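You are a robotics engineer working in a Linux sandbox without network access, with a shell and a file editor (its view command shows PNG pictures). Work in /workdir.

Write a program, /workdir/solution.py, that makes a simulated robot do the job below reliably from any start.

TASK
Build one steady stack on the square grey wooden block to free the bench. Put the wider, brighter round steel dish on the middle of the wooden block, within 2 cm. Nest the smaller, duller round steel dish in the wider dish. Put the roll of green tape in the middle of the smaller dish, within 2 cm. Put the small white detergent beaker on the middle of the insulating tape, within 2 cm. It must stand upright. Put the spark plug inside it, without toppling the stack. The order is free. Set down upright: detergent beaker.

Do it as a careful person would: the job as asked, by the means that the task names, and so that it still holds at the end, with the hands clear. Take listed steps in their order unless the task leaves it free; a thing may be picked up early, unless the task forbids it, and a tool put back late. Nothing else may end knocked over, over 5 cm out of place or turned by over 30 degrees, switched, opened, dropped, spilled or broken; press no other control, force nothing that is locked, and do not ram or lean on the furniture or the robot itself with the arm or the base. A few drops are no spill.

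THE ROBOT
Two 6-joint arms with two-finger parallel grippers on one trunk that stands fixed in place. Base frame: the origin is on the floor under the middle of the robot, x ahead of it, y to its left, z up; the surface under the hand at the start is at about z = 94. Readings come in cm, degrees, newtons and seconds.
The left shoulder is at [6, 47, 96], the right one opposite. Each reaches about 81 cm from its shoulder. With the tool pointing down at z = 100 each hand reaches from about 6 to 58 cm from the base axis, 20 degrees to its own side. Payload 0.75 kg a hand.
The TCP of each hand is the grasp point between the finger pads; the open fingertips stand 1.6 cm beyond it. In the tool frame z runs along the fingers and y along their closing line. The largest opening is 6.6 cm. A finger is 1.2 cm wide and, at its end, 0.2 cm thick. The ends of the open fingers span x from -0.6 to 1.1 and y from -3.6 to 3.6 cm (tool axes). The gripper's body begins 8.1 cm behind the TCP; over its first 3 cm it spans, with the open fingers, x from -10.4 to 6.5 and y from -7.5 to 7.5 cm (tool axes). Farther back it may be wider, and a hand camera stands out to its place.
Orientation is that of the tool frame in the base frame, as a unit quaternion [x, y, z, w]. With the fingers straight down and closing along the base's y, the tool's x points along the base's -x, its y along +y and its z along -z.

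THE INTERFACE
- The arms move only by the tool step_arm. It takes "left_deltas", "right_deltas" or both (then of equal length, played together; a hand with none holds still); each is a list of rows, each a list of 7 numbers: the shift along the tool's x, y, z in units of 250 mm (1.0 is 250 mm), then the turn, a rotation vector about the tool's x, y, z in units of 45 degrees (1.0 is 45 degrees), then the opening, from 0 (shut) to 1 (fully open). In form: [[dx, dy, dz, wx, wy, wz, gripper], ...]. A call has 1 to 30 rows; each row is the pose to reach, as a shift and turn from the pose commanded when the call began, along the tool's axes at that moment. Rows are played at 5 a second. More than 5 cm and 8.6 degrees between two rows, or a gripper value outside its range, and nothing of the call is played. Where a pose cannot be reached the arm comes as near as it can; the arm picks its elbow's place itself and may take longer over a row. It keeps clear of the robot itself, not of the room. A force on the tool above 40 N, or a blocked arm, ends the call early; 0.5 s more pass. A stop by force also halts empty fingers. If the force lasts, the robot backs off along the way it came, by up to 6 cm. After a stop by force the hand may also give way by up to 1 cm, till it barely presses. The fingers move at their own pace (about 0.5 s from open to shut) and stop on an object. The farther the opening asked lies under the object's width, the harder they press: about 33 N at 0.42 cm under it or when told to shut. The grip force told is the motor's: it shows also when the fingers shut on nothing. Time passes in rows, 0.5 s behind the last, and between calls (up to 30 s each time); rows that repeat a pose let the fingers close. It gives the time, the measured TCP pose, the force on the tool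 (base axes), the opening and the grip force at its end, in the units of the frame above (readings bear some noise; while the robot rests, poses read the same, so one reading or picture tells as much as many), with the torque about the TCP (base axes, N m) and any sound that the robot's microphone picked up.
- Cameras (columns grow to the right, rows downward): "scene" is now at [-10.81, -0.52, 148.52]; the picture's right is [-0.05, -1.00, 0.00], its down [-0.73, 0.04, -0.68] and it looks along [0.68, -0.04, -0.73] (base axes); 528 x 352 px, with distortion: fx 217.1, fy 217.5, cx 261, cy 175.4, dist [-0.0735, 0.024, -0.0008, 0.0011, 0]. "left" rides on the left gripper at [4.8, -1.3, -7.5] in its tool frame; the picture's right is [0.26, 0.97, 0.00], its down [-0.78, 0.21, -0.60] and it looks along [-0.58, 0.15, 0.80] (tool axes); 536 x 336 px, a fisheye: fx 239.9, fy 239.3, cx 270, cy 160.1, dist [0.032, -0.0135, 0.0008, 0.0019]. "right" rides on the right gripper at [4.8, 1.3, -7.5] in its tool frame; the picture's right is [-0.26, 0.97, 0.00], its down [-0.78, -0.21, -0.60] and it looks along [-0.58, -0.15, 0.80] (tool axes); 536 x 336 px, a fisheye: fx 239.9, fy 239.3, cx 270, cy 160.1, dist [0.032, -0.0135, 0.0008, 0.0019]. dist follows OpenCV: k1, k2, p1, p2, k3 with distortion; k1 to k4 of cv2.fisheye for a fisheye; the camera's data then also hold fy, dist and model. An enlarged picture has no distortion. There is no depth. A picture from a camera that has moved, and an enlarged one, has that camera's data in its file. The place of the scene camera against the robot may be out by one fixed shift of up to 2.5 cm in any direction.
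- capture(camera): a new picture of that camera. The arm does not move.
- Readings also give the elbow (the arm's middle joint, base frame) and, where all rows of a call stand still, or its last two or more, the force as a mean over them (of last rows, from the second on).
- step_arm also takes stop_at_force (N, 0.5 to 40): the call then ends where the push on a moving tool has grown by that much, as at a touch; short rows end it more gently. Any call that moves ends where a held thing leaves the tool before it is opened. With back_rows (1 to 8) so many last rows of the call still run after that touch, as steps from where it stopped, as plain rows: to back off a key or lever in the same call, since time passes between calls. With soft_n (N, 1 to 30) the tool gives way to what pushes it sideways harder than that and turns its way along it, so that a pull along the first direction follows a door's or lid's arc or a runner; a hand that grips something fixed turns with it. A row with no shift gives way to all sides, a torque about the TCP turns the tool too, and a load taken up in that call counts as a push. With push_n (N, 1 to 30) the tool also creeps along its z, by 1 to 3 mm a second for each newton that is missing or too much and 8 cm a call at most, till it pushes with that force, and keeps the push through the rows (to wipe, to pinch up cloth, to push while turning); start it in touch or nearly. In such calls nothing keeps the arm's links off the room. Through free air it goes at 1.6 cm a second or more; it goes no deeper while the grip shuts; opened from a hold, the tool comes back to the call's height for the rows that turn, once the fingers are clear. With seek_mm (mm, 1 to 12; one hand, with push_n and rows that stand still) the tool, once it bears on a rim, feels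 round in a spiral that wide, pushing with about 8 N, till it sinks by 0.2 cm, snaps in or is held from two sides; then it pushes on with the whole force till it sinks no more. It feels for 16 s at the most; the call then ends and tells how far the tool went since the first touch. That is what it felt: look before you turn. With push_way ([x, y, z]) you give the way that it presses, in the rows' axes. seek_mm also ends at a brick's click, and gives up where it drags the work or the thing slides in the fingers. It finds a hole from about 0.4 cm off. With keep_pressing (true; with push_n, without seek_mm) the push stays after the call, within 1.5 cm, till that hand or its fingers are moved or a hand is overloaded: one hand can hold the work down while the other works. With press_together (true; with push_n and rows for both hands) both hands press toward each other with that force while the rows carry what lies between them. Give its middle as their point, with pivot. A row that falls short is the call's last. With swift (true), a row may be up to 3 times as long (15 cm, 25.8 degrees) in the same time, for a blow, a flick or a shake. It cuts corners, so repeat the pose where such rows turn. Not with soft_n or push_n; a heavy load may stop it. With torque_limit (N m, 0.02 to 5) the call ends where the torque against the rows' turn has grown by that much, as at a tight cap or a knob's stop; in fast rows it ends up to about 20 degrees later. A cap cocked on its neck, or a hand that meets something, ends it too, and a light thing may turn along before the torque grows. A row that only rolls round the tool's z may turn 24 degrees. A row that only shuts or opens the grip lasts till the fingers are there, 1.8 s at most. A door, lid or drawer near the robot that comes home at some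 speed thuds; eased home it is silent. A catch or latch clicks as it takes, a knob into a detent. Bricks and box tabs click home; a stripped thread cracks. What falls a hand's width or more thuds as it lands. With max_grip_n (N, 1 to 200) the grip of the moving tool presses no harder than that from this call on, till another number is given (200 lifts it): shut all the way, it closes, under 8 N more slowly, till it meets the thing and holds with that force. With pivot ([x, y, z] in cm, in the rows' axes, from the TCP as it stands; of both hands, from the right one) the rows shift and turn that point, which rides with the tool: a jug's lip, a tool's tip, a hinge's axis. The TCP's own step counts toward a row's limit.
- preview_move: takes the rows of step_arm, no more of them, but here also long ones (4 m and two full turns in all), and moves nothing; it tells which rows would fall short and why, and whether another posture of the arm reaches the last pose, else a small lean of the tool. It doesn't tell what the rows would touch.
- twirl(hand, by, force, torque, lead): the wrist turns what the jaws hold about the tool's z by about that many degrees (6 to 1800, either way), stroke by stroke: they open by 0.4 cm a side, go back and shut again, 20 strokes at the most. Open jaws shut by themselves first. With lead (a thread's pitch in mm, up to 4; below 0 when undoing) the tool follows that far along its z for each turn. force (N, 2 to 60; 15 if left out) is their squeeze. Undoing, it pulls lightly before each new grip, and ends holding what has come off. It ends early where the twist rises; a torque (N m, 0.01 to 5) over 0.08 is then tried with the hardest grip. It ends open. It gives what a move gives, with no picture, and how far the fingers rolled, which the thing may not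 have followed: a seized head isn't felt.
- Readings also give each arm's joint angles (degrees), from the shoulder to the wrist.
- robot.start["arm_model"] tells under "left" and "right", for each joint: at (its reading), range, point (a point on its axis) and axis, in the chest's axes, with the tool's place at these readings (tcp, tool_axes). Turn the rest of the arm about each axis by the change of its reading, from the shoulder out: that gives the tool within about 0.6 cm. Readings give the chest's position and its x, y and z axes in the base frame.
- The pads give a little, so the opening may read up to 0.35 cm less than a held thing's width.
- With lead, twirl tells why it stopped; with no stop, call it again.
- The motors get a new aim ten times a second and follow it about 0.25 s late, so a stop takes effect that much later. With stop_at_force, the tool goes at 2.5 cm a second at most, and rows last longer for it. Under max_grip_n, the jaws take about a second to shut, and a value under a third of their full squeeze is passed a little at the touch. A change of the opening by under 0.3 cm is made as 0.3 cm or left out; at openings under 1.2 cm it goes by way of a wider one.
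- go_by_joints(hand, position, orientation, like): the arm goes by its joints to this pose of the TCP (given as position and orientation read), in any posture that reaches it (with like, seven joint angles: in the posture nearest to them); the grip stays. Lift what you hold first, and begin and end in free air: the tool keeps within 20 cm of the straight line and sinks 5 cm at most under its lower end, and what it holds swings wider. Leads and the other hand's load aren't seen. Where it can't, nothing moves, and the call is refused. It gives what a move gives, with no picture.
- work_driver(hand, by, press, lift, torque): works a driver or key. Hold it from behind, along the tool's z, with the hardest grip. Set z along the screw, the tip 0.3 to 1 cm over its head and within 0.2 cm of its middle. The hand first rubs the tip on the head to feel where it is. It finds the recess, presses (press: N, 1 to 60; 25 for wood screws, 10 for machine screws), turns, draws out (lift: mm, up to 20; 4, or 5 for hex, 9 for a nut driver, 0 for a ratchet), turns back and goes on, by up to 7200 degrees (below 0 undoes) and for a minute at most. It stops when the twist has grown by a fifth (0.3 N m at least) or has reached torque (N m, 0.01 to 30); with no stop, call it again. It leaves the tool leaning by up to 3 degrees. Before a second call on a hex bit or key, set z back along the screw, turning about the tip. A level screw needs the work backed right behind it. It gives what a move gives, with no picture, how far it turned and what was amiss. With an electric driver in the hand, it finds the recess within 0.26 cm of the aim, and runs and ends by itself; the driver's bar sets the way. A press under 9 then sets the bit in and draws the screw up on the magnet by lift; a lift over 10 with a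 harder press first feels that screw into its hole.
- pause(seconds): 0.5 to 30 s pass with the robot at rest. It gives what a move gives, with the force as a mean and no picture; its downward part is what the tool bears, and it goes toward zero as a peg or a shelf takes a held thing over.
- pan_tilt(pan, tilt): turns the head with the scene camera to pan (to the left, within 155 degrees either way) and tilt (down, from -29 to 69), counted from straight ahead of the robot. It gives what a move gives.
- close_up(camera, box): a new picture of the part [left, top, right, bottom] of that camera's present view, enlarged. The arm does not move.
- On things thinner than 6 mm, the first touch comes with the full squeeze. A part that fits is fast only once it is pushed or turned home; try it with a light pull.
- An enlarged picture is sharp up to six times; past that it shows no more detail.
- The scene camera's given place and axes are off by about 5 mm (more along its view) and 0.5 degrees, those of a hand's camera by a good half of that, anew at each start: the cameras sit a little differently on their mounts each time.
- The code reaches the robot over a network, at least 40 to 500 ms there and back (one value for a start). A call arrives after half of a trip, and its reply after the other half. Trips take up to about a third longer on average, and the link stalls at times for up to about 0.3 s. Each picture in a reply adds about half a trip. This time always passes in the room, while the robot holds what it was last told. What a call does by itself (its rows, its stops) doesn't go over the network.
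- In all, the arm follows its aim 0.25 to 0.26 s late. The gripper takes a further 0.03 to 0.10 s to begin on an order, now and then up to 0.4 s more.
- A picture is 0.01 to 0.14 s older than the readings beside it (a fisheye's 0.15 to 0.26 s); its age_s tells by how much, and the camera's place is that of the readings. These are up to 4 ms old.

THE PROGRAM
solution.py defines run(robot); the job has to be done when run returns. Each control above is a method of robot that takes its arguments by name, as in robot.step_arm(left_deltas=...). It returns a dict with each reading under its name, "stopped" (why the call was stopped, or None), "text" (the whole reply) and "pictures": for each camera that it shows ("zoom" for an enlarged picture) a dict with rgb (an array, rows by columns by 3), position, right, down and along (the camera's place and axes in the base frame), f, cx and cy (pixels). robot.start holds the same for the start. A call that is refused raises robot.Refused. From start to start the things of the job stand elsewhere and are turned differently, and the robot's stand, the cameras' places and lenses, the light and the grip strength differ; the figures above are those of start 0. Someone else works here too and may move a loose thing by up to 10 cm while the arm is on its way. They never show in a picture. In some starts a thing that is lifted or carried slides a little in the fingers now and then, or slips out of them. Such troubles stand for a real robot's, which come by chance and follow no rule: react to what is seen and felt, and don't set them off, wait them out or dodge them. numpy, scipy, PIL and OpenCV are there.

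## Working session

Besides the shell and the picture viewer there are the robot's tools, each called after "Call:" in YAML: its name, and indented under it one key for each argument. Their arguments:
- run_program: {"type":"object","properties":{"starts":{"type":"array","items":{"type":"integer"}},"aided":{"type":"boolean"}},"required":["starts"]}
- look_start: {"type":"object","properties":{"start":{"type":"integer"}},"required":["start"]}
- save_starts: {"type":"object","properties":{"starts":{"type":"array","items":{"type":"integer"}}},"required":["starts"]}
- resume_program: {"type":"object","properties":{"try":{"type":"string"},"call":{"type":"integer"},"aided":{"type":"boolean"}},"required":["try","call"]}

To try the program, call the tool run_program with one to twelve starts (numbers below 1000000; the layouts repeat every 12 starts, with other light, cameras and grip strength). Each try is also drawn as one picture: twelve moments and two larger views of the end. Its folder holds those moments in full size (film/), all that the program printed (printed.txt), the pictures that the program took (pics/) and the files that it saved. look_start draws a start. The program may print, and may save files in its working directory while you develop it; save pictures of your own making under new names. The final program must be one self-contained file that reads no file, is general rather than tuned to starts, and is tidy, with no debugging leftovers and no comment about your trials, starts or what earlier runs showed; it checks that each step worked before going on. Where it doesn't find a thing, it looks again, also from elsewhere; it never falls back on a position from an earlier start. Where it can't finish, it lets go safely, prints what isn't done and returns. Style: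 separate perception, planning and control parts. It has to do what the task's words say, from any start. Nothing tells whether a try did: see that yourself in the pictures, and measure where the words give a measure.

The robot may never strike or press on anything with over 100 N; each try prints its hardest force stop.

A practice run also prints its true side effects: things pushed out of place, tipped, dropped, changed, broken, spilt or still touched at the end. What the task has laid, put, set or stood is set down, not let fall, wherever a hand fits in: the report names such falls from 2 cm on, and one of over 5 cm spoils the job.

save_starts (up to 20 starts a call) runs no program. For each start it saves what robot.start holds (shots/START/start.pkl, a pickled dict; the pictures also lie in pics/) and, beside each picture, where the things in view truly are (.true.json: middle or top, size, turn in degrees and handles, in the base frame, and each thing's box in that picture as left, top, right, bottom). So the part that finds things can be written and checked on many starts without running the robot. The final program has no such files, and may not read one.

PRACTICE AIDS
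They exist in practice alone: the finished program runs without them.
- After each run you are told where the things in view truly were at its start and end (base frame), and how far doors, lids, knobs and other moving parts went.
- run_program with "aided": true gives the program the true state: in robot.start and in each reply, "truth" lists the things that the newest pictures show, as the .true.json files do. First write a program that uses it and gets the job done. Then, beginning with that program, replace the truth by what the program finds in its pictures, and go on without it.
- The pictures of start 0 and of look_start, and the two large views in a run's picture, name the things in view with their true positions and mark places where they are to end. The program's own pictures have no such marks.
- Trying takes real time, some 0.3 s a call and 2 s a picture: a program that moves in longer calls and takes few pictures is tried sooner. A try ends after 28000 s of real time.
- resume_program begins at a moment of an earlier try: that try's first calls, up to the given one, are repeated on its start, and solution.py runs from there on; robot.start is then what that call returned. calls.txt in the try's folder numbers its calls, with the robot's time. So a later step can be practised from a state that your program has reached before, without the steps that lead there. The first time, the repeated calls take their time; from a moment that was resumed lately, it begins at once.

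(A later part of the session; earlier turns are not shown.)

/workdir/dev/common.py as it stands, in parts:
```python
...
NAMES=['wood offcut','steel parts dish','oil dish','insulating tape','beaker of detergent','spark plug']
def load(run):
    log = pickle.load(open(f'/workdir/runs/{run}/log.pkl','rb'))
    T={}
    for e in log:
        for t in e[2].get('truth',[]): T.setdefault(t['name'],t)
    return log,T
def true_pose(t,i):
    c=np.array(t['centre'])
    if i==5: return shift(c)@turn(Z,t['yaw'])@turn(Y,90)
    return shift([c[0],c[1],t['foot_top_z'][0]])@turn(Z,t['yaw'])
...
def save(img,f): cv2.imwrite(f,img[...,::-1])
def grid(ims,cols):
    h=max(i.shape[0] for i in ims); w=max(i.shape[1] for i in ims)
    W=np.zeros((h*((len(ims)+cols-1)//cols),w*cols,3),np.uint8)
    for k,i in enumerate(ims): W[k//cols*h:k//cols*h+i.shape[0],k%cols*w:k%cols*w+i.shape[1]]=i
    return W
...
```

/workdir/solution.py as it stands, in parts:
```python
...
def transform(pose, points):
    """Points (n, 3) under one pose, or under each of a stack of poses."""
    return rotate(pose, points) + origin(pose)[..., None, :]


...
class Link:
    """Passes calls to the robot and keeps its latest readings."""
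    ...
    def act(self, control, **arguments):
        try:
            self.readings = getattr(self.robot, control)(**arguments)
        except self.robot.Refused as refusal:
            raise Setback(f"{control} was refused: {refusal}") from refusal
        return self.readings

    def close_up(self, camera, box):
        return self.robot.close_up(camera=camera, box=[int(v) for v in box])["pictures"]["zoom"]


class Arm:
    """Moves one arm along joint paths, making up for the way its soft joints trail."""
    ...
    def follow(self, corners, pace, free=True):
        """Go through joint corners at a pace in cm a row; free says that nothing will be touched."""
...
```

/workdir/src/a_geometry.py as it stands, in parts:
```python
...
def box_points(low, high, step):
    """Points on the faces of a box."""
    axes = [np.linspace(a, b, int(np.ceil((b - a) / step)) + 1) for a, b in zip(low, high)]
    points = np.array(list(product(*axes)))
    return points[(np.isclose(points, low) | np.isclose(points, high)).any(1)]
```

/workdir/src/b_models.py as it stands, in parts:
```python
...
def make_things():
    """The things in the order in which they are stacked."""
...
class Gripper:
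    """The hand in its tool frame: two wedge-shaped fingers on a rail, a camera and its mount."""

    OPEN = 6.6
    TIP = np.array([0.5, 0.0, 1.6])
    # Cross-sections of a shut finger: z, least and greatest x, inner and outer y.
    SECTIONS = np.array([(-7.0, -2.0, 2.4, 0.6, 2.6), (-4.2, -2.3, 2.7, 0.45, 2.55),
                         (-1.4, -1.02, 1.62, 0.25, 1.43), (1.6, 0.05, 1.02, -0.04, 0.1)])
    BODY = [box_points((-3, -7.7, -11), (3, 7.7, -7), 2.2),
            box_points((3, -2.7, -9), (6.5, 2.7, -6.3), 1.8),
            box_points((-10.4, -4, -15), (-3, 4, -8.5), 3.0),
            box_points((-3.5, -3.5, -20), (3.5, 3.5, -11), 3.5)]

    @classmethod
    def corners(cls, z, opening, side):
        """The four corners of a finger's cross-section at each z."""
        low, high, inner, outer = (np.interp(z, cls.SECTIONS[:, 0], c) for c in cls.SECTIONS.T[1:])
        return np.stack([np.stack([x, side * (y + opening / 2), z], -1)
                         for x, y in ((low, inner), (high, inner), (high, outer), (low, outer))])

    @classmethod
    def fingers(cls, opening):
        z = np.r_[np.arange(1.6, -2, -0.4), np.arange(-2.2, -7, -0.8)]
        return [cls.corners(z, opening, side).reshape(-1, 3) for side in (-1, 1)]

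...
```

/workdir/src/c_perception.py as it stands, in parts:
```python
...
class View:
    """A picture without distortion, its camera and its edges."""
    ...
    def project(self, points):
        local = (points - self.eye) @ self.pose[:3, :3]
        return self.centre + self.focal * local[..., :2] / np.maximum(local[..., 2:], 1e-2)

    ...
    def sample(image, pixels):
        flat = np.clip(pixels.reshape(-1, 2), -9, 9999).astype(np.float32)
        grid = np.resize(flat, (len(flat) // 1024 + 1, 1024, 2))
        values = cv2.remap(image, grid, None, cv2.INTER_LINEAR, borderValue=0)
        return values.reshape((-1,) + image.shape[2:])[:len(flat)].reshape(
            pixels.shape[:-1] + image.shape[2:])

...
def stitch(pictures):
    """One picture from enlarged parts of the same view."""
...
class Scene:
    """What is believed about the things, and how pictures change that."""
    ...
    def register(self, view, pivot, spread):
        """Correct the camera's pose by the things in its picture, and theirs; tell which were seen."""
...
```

View /workdir/runs/007_start9/film.png

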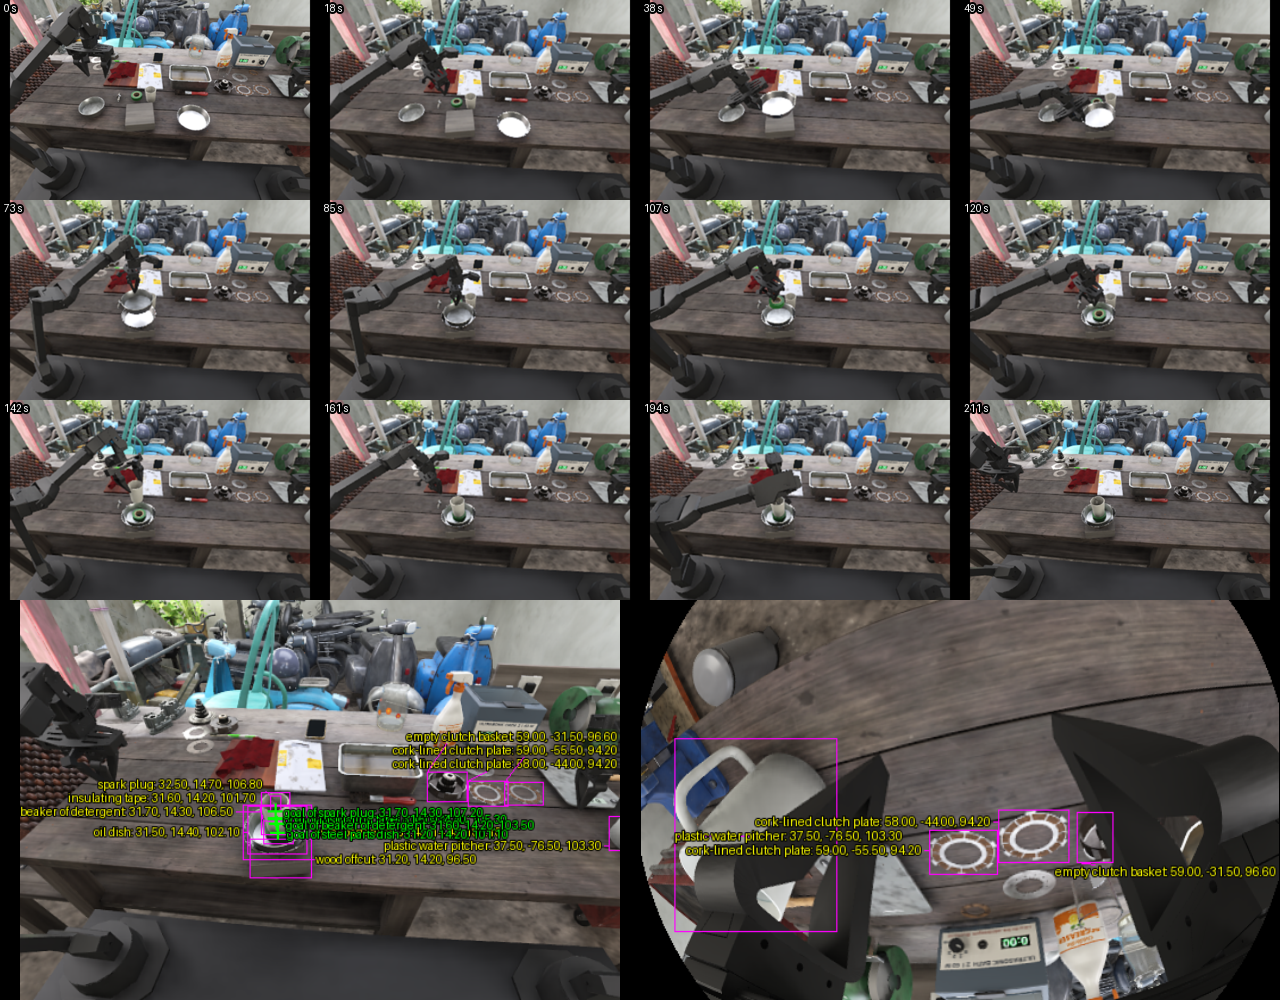

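```bash
cd /workdir/dev && cat d1.py; cat > b1.py <<'E'
from common import *
from scipy.ndimage import label
def mosaic(s):
    log,T=load(f'006_start{s}')
    pics=[e[2]['pictures']['zoom'] for e in log if e[0]=='close_up' and e[1]['camera']=='scene'][:6]
    v=View(stitch(pics)); things=make_things()
    for i,t in enumerate(things): t.pose=true_pose(T[NAMES[i]],i)
    sc=Scene(); sc.things=things
    for t in things: t.doubt=(.01,)*6
    sc.register(v,v.eye,(1.5,1.5,1.5,.6,.6,.6))
    return v,sc
if __name__=='__main__':
  C={}
  for s in range(12):
    try: v,sc=mosaic(s if s!=9 else 19)
    except Exception as e: print(s,e); continue
    v._fields={}; C[s]=(v.colour,v.clear,v.pose,v.focal,v.centre,[t.pose for t in sc.things])
  pickle.dump(C,open('/tmp/mosaics.pkl','wb'))
  ims=[]
  for s,(col,clear,pose,f,c,poses) in C.items():
    v.colour,v.pose,v.focal,v.centre=col,pose,f,c
    x,y=np.meshgrid(np.arange(85,0,-.25),np.arange(60,-60,-.25),indexing='ij'); y=y+poses[0][1,3]
    ims.append((255*(v.sample(col,v.project(np.dstack([x,y,0*x+94])))/255)**.7).astype(np.uint8))
  save(grid(ims,4),'/tmp/s.png')
E
python3 b1.py
```

```text
from common import *
def allowed(p): return (np.hypot(p[...,0]-6,np.abs(p[...,1])-47)<72)&(p[...,0]>8)
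for s in map(int,sys.argv[1:]):
    log,T=load(f'006_start{s}')
    v=View(stitch([e[2]['pictures']['zoom'] for e in log if e[0]=='close_up'][:6]))
    things=make_things(); line=f'{s:2d}'
    for i,t in enumerate(things):
        if i not in(0,5): continue
        t0=time.time(); c=candidates(v,t,94,allowed,12 if i==5 else 5); t1=time.time(); res=[]
        for rank,(sc,pose) in enumerate(c):
            u=replace(t,pose=pose); settle(v,u,[.3,.3,.2,.5,.5,5 if i in(0,5) else .01]); su,seen=support(v,u)
            res.append((norm((origin(u.pose)-origin(true_pose(T[NAMES[i]],i)))[:2])<(4.2 if i!=5 else 3.5),su*likeness(v,u,u.pose),sc,rank,su,origin(u.pose)[:2]))
        tr=max([r for r in res if r[0]],default=(0,0,0,-1,0,0),key=lambda r:r[1]); fa=max([r for r in res if not r[0]],default=(0,0,0,-1,0,0),key=lambda r:r[1])
        line+=f' | {t.name[:4]} #{tr[3]} {tr[1]:.2f}({tr[4]:.2f})/{fa[1]:.2f}({fa[4]:.2f}) {np.round(fa[5])} {t1-t0:.1f}+{time.time()-t1:.1f}s'
    print(line,flush=True)
```

View /tmp/s.png

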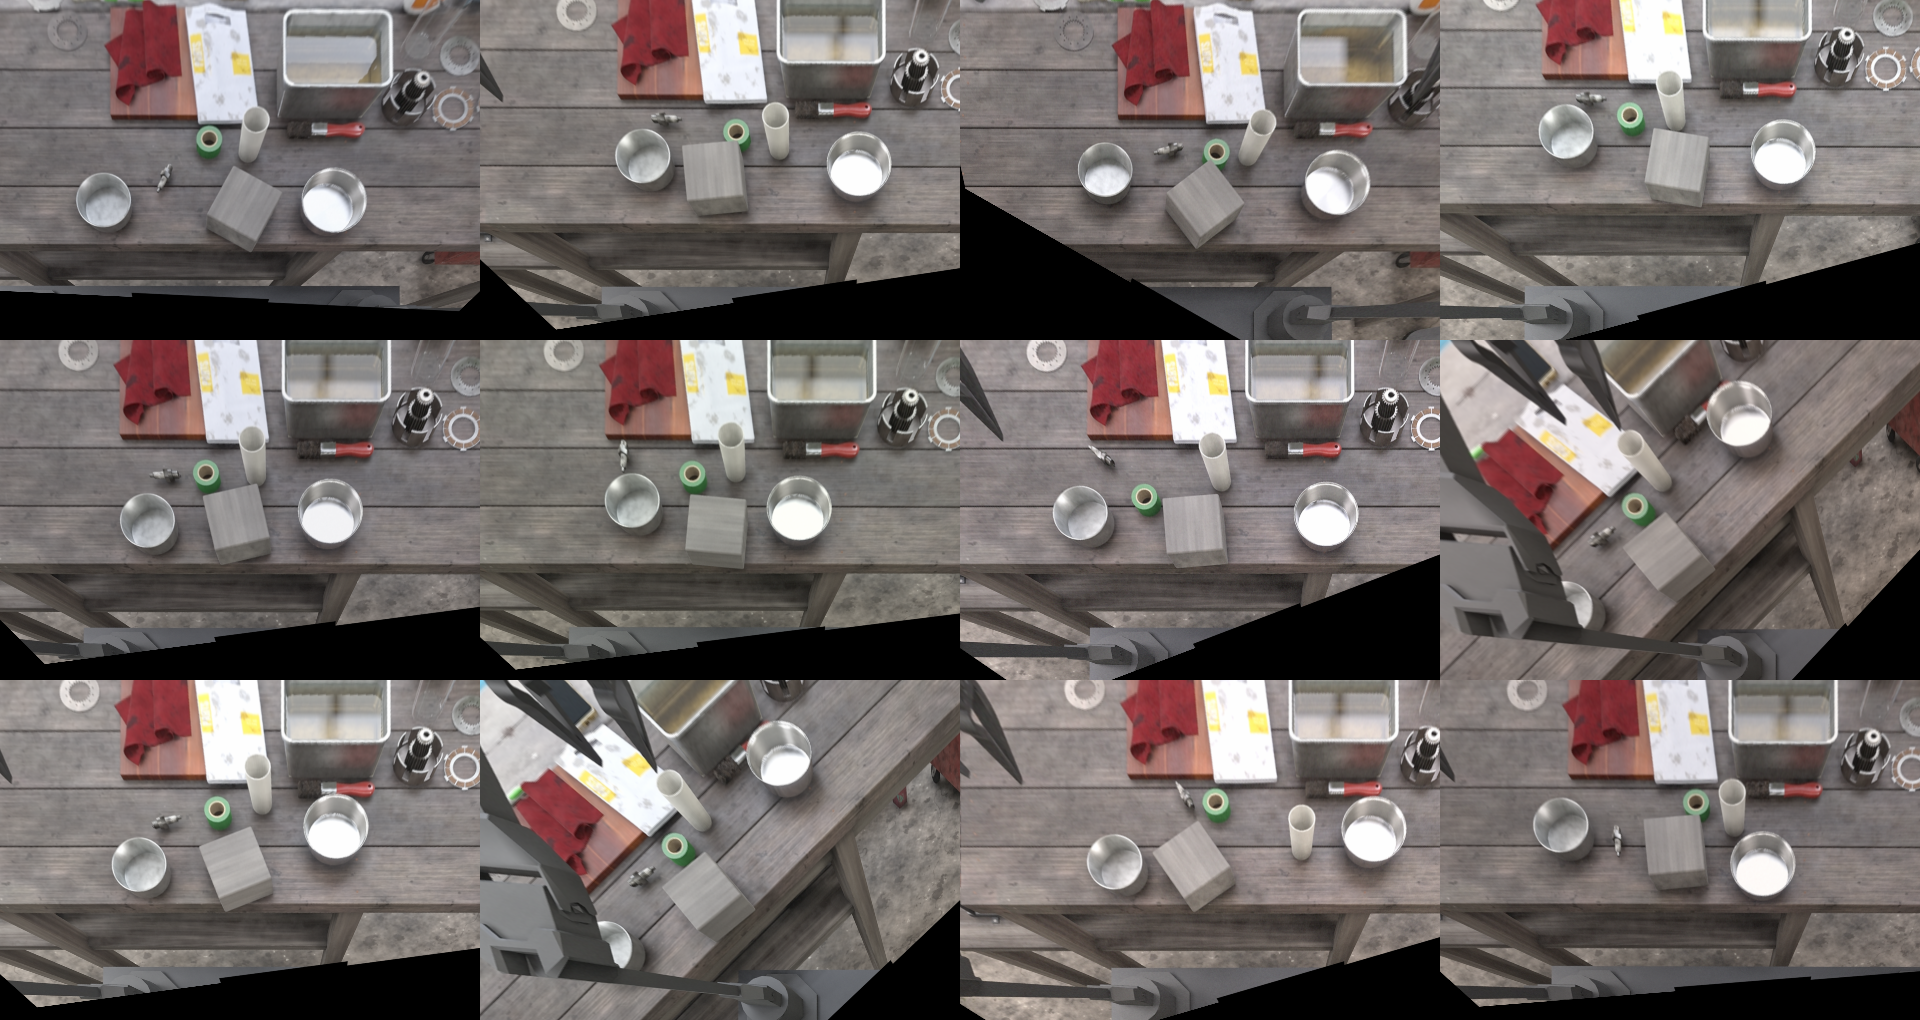

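```bash
cd /workdir && cat src/[a-e]*.py > solution.py && cat >> solution.py <<'E'
def run(robot):
    import pickle
    link=Link(robot); arm=Arm(link,'left'); out=[]
    link.act('pan_tilt',pan=20,tilt=30)
    eye=np.array(link.close_up('scene',(200,100,300,200))['position'])
    for roll in (0,90,-90,160):
        q=np.array([-45.,5,70,0,100,roll])
        arm.follow(np.array([arm.joints,q]),3.6)
        c=link.act('pause',seconds=.5)
        p=link.close_up('scene',(174,116,354,236)); v=View(p)
        mid=transform(arm.pose,np.array([[0,0,-8.]]))[0]; l=(mid-v.eye)@v.pose[:3,:3]; u,w=261+217*l[:2]/l[2]*[1,1]+[0,175-261]
        p=link.close_up('scene',(u-105,w-70,u+105,w+70)); out.append((p,arm.pose))
    pickle.dump(out,open('g.pkl','wb'))
E
```

```text
(no output)
```

Call:
run_program:
  starts: [9]

```text
start 9: the program ran to its end; ended at 38 s after 21 calls; force stops 0; side effects: none; picture: runs/008_start9/film.png
truly, at the start (base frame, cm): steel parts dish middle [31.6, -10.4, 96.1], turned 119.0 degrees; wood offcut middle [31.2, 14.2, 96.5], turned 100.0 degrees; oil dish middle [35.6, 39.9, 95.7], turned -26.0 degrees; insulating tape middle [47.0, 19.0, 94.9], turned -90.0 degrees; beaker of detergent middle [45.2, 10.8, 97.8], turned -26.0 degrees; spark plug middle [44.6, 28.6, 95.2], turned -170.0 degrees; plastic water pitcher middle [37.5, -76.5, 103.3], turned 0.0 degrees; cork-lined clutch plate middle [58.0, -44.0, 94.2], turned -60.0 degrees; cork-lined clutch plate middle [59.0, -55.5, 94.2], turned -78.0 degrees; empty clutch basket middle [59.0, -31.5, 96.6], turned -90.0 degrees
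truly, at the end (base frame, cm): steel parts dish middle [31.6, -10.4, 96.1], turned 119.0 degrees; wood offcut middle [31.2, 14.2, 96.5], turned 100.0 degrees; oil dish middle [35.6, 39.9, 95.7], turned -26.0 degrees; insulating tape middle [47.0, 19.0, 94.9], turned -90.0 degrees; beaker of detergent middle [45.2, 10.8, 97.8], turned -26.0 degrees; spark plug middle [44.6, 28.6, 95.2], turned -170.0 degrees; plastic water pitcher middle [37.5, -76.5, 103.3], turned 0.0 degrees; cork-lined clutch plate middle [58.0, -44.0, 94.2], turned -60.0 degrees; cork-lined clutch plate middle [59.0, -55.5, 94.2], turned -78.0 degrees; empty clutch basket middle [59.0, -31.5, 96.6], turned -90.0 degrees; white carrier bag middle [66.8, 13.8, 95.2]; hardwood board middle [68.5, 30.2, 94.6], turned -90.0 degrees
```

```bash
cd /workdir/dev && cat > g1.py <<'E'
from common import *
out=pickle.load(open('../runs/008_start9/g.pkl','rb')); ims=[]
for p,pose in out:
    v=View(p); img=cv2.resize((255*(v.colour/255)**.5).astype(np.uint8),None,fx=1.7,fy=1.7,interpolation=cv2.INTER_CUBIC)
    for part,c in zip(Gripper.BODY+Gripper.fingers(6.6),[(255,0,0),(0,255,0),(0,128,255),(255,255,0),(255,0,255),(255,0,255)]):
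        cv2.polylines(img,[cv2.convexHull((v.project(transform(pose,part))*1.7).astype(np.int32))],True,c,1)
    ims.append(img)
save(grid(ims,2),'/tmp/s.png')
E
python3 g1.py
```

```text
(no output)
```

View /tmp/s.png

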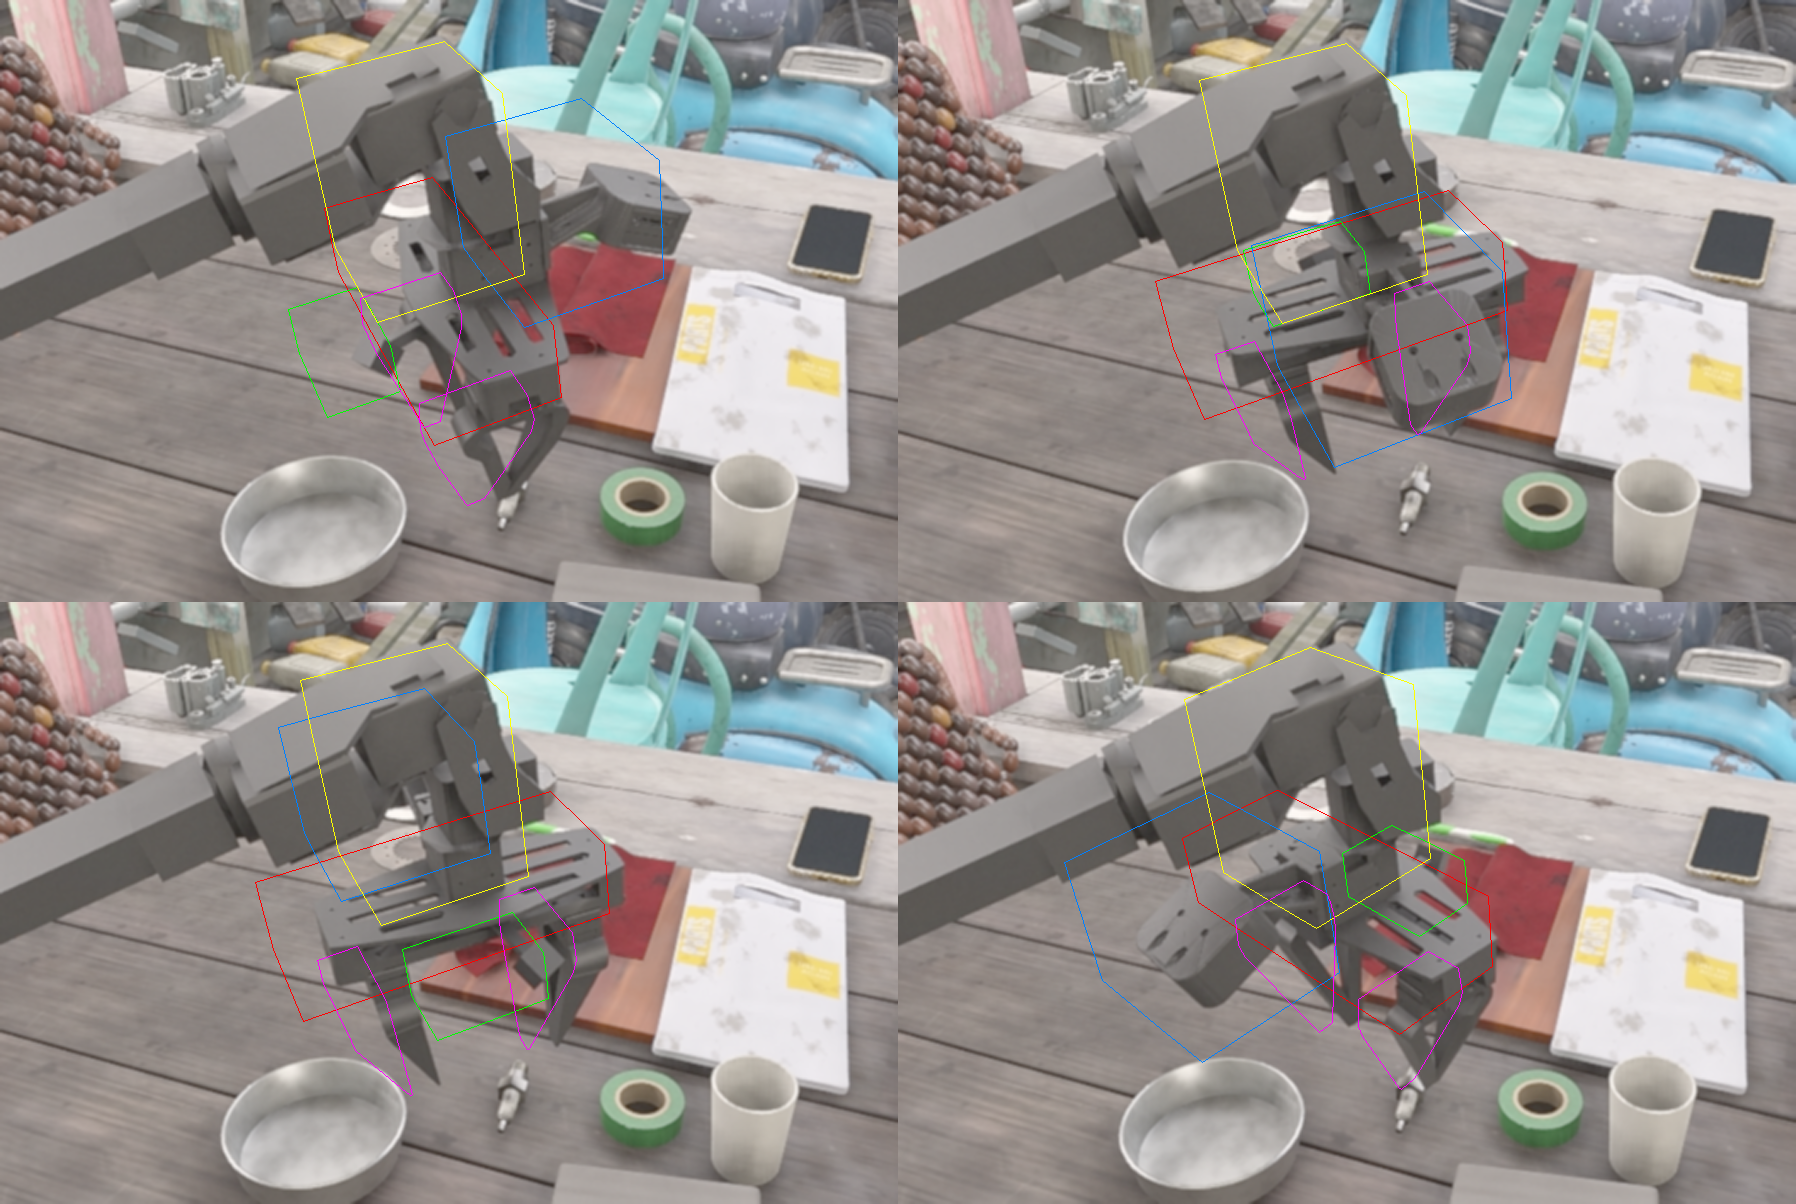

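```bash
cd /workdir && python3 - <<'E'
p='src/b_models.py'; s=open(p).read()
a=s.index('    BODY = [box_points'); b=s.index('    @classmethod\n    def corners')
s=s[:a]+'''    BODY = [box_points((-2.4, -7.5, -10.6), (2.4, 7.5, -8.0), 1.7),
            box_points((2.4, -2.6, -9.5), (6.2, 2.6, -6.5), 1.9),
            box_points((-11.2, -2.7, -14.5), (-5.5, 2.7, -9.0), 1.9),
            box_points((-5.5, -3.0, -21.0), (3.0, 3.0, -10.6), 3.0)]

'''+s[b:]
s=s.replace("np.array([(-7.0, -2.0, 2.4, 0.6, 2.6),","np.array([(-8.0, -2.0, 2.4, 0.6, 2.6),").replace("np.arange(-2.2, -7, -0.8)]","np.arange(-2.2, -8, -0.8)]")
open(p,'w').write(s)
E
cd dev; sed -i 's/v=View(p);/v=View(p); v.centre+=(18,-3);/' g1.py; python3 g1.py
```

```text
(no output)
```

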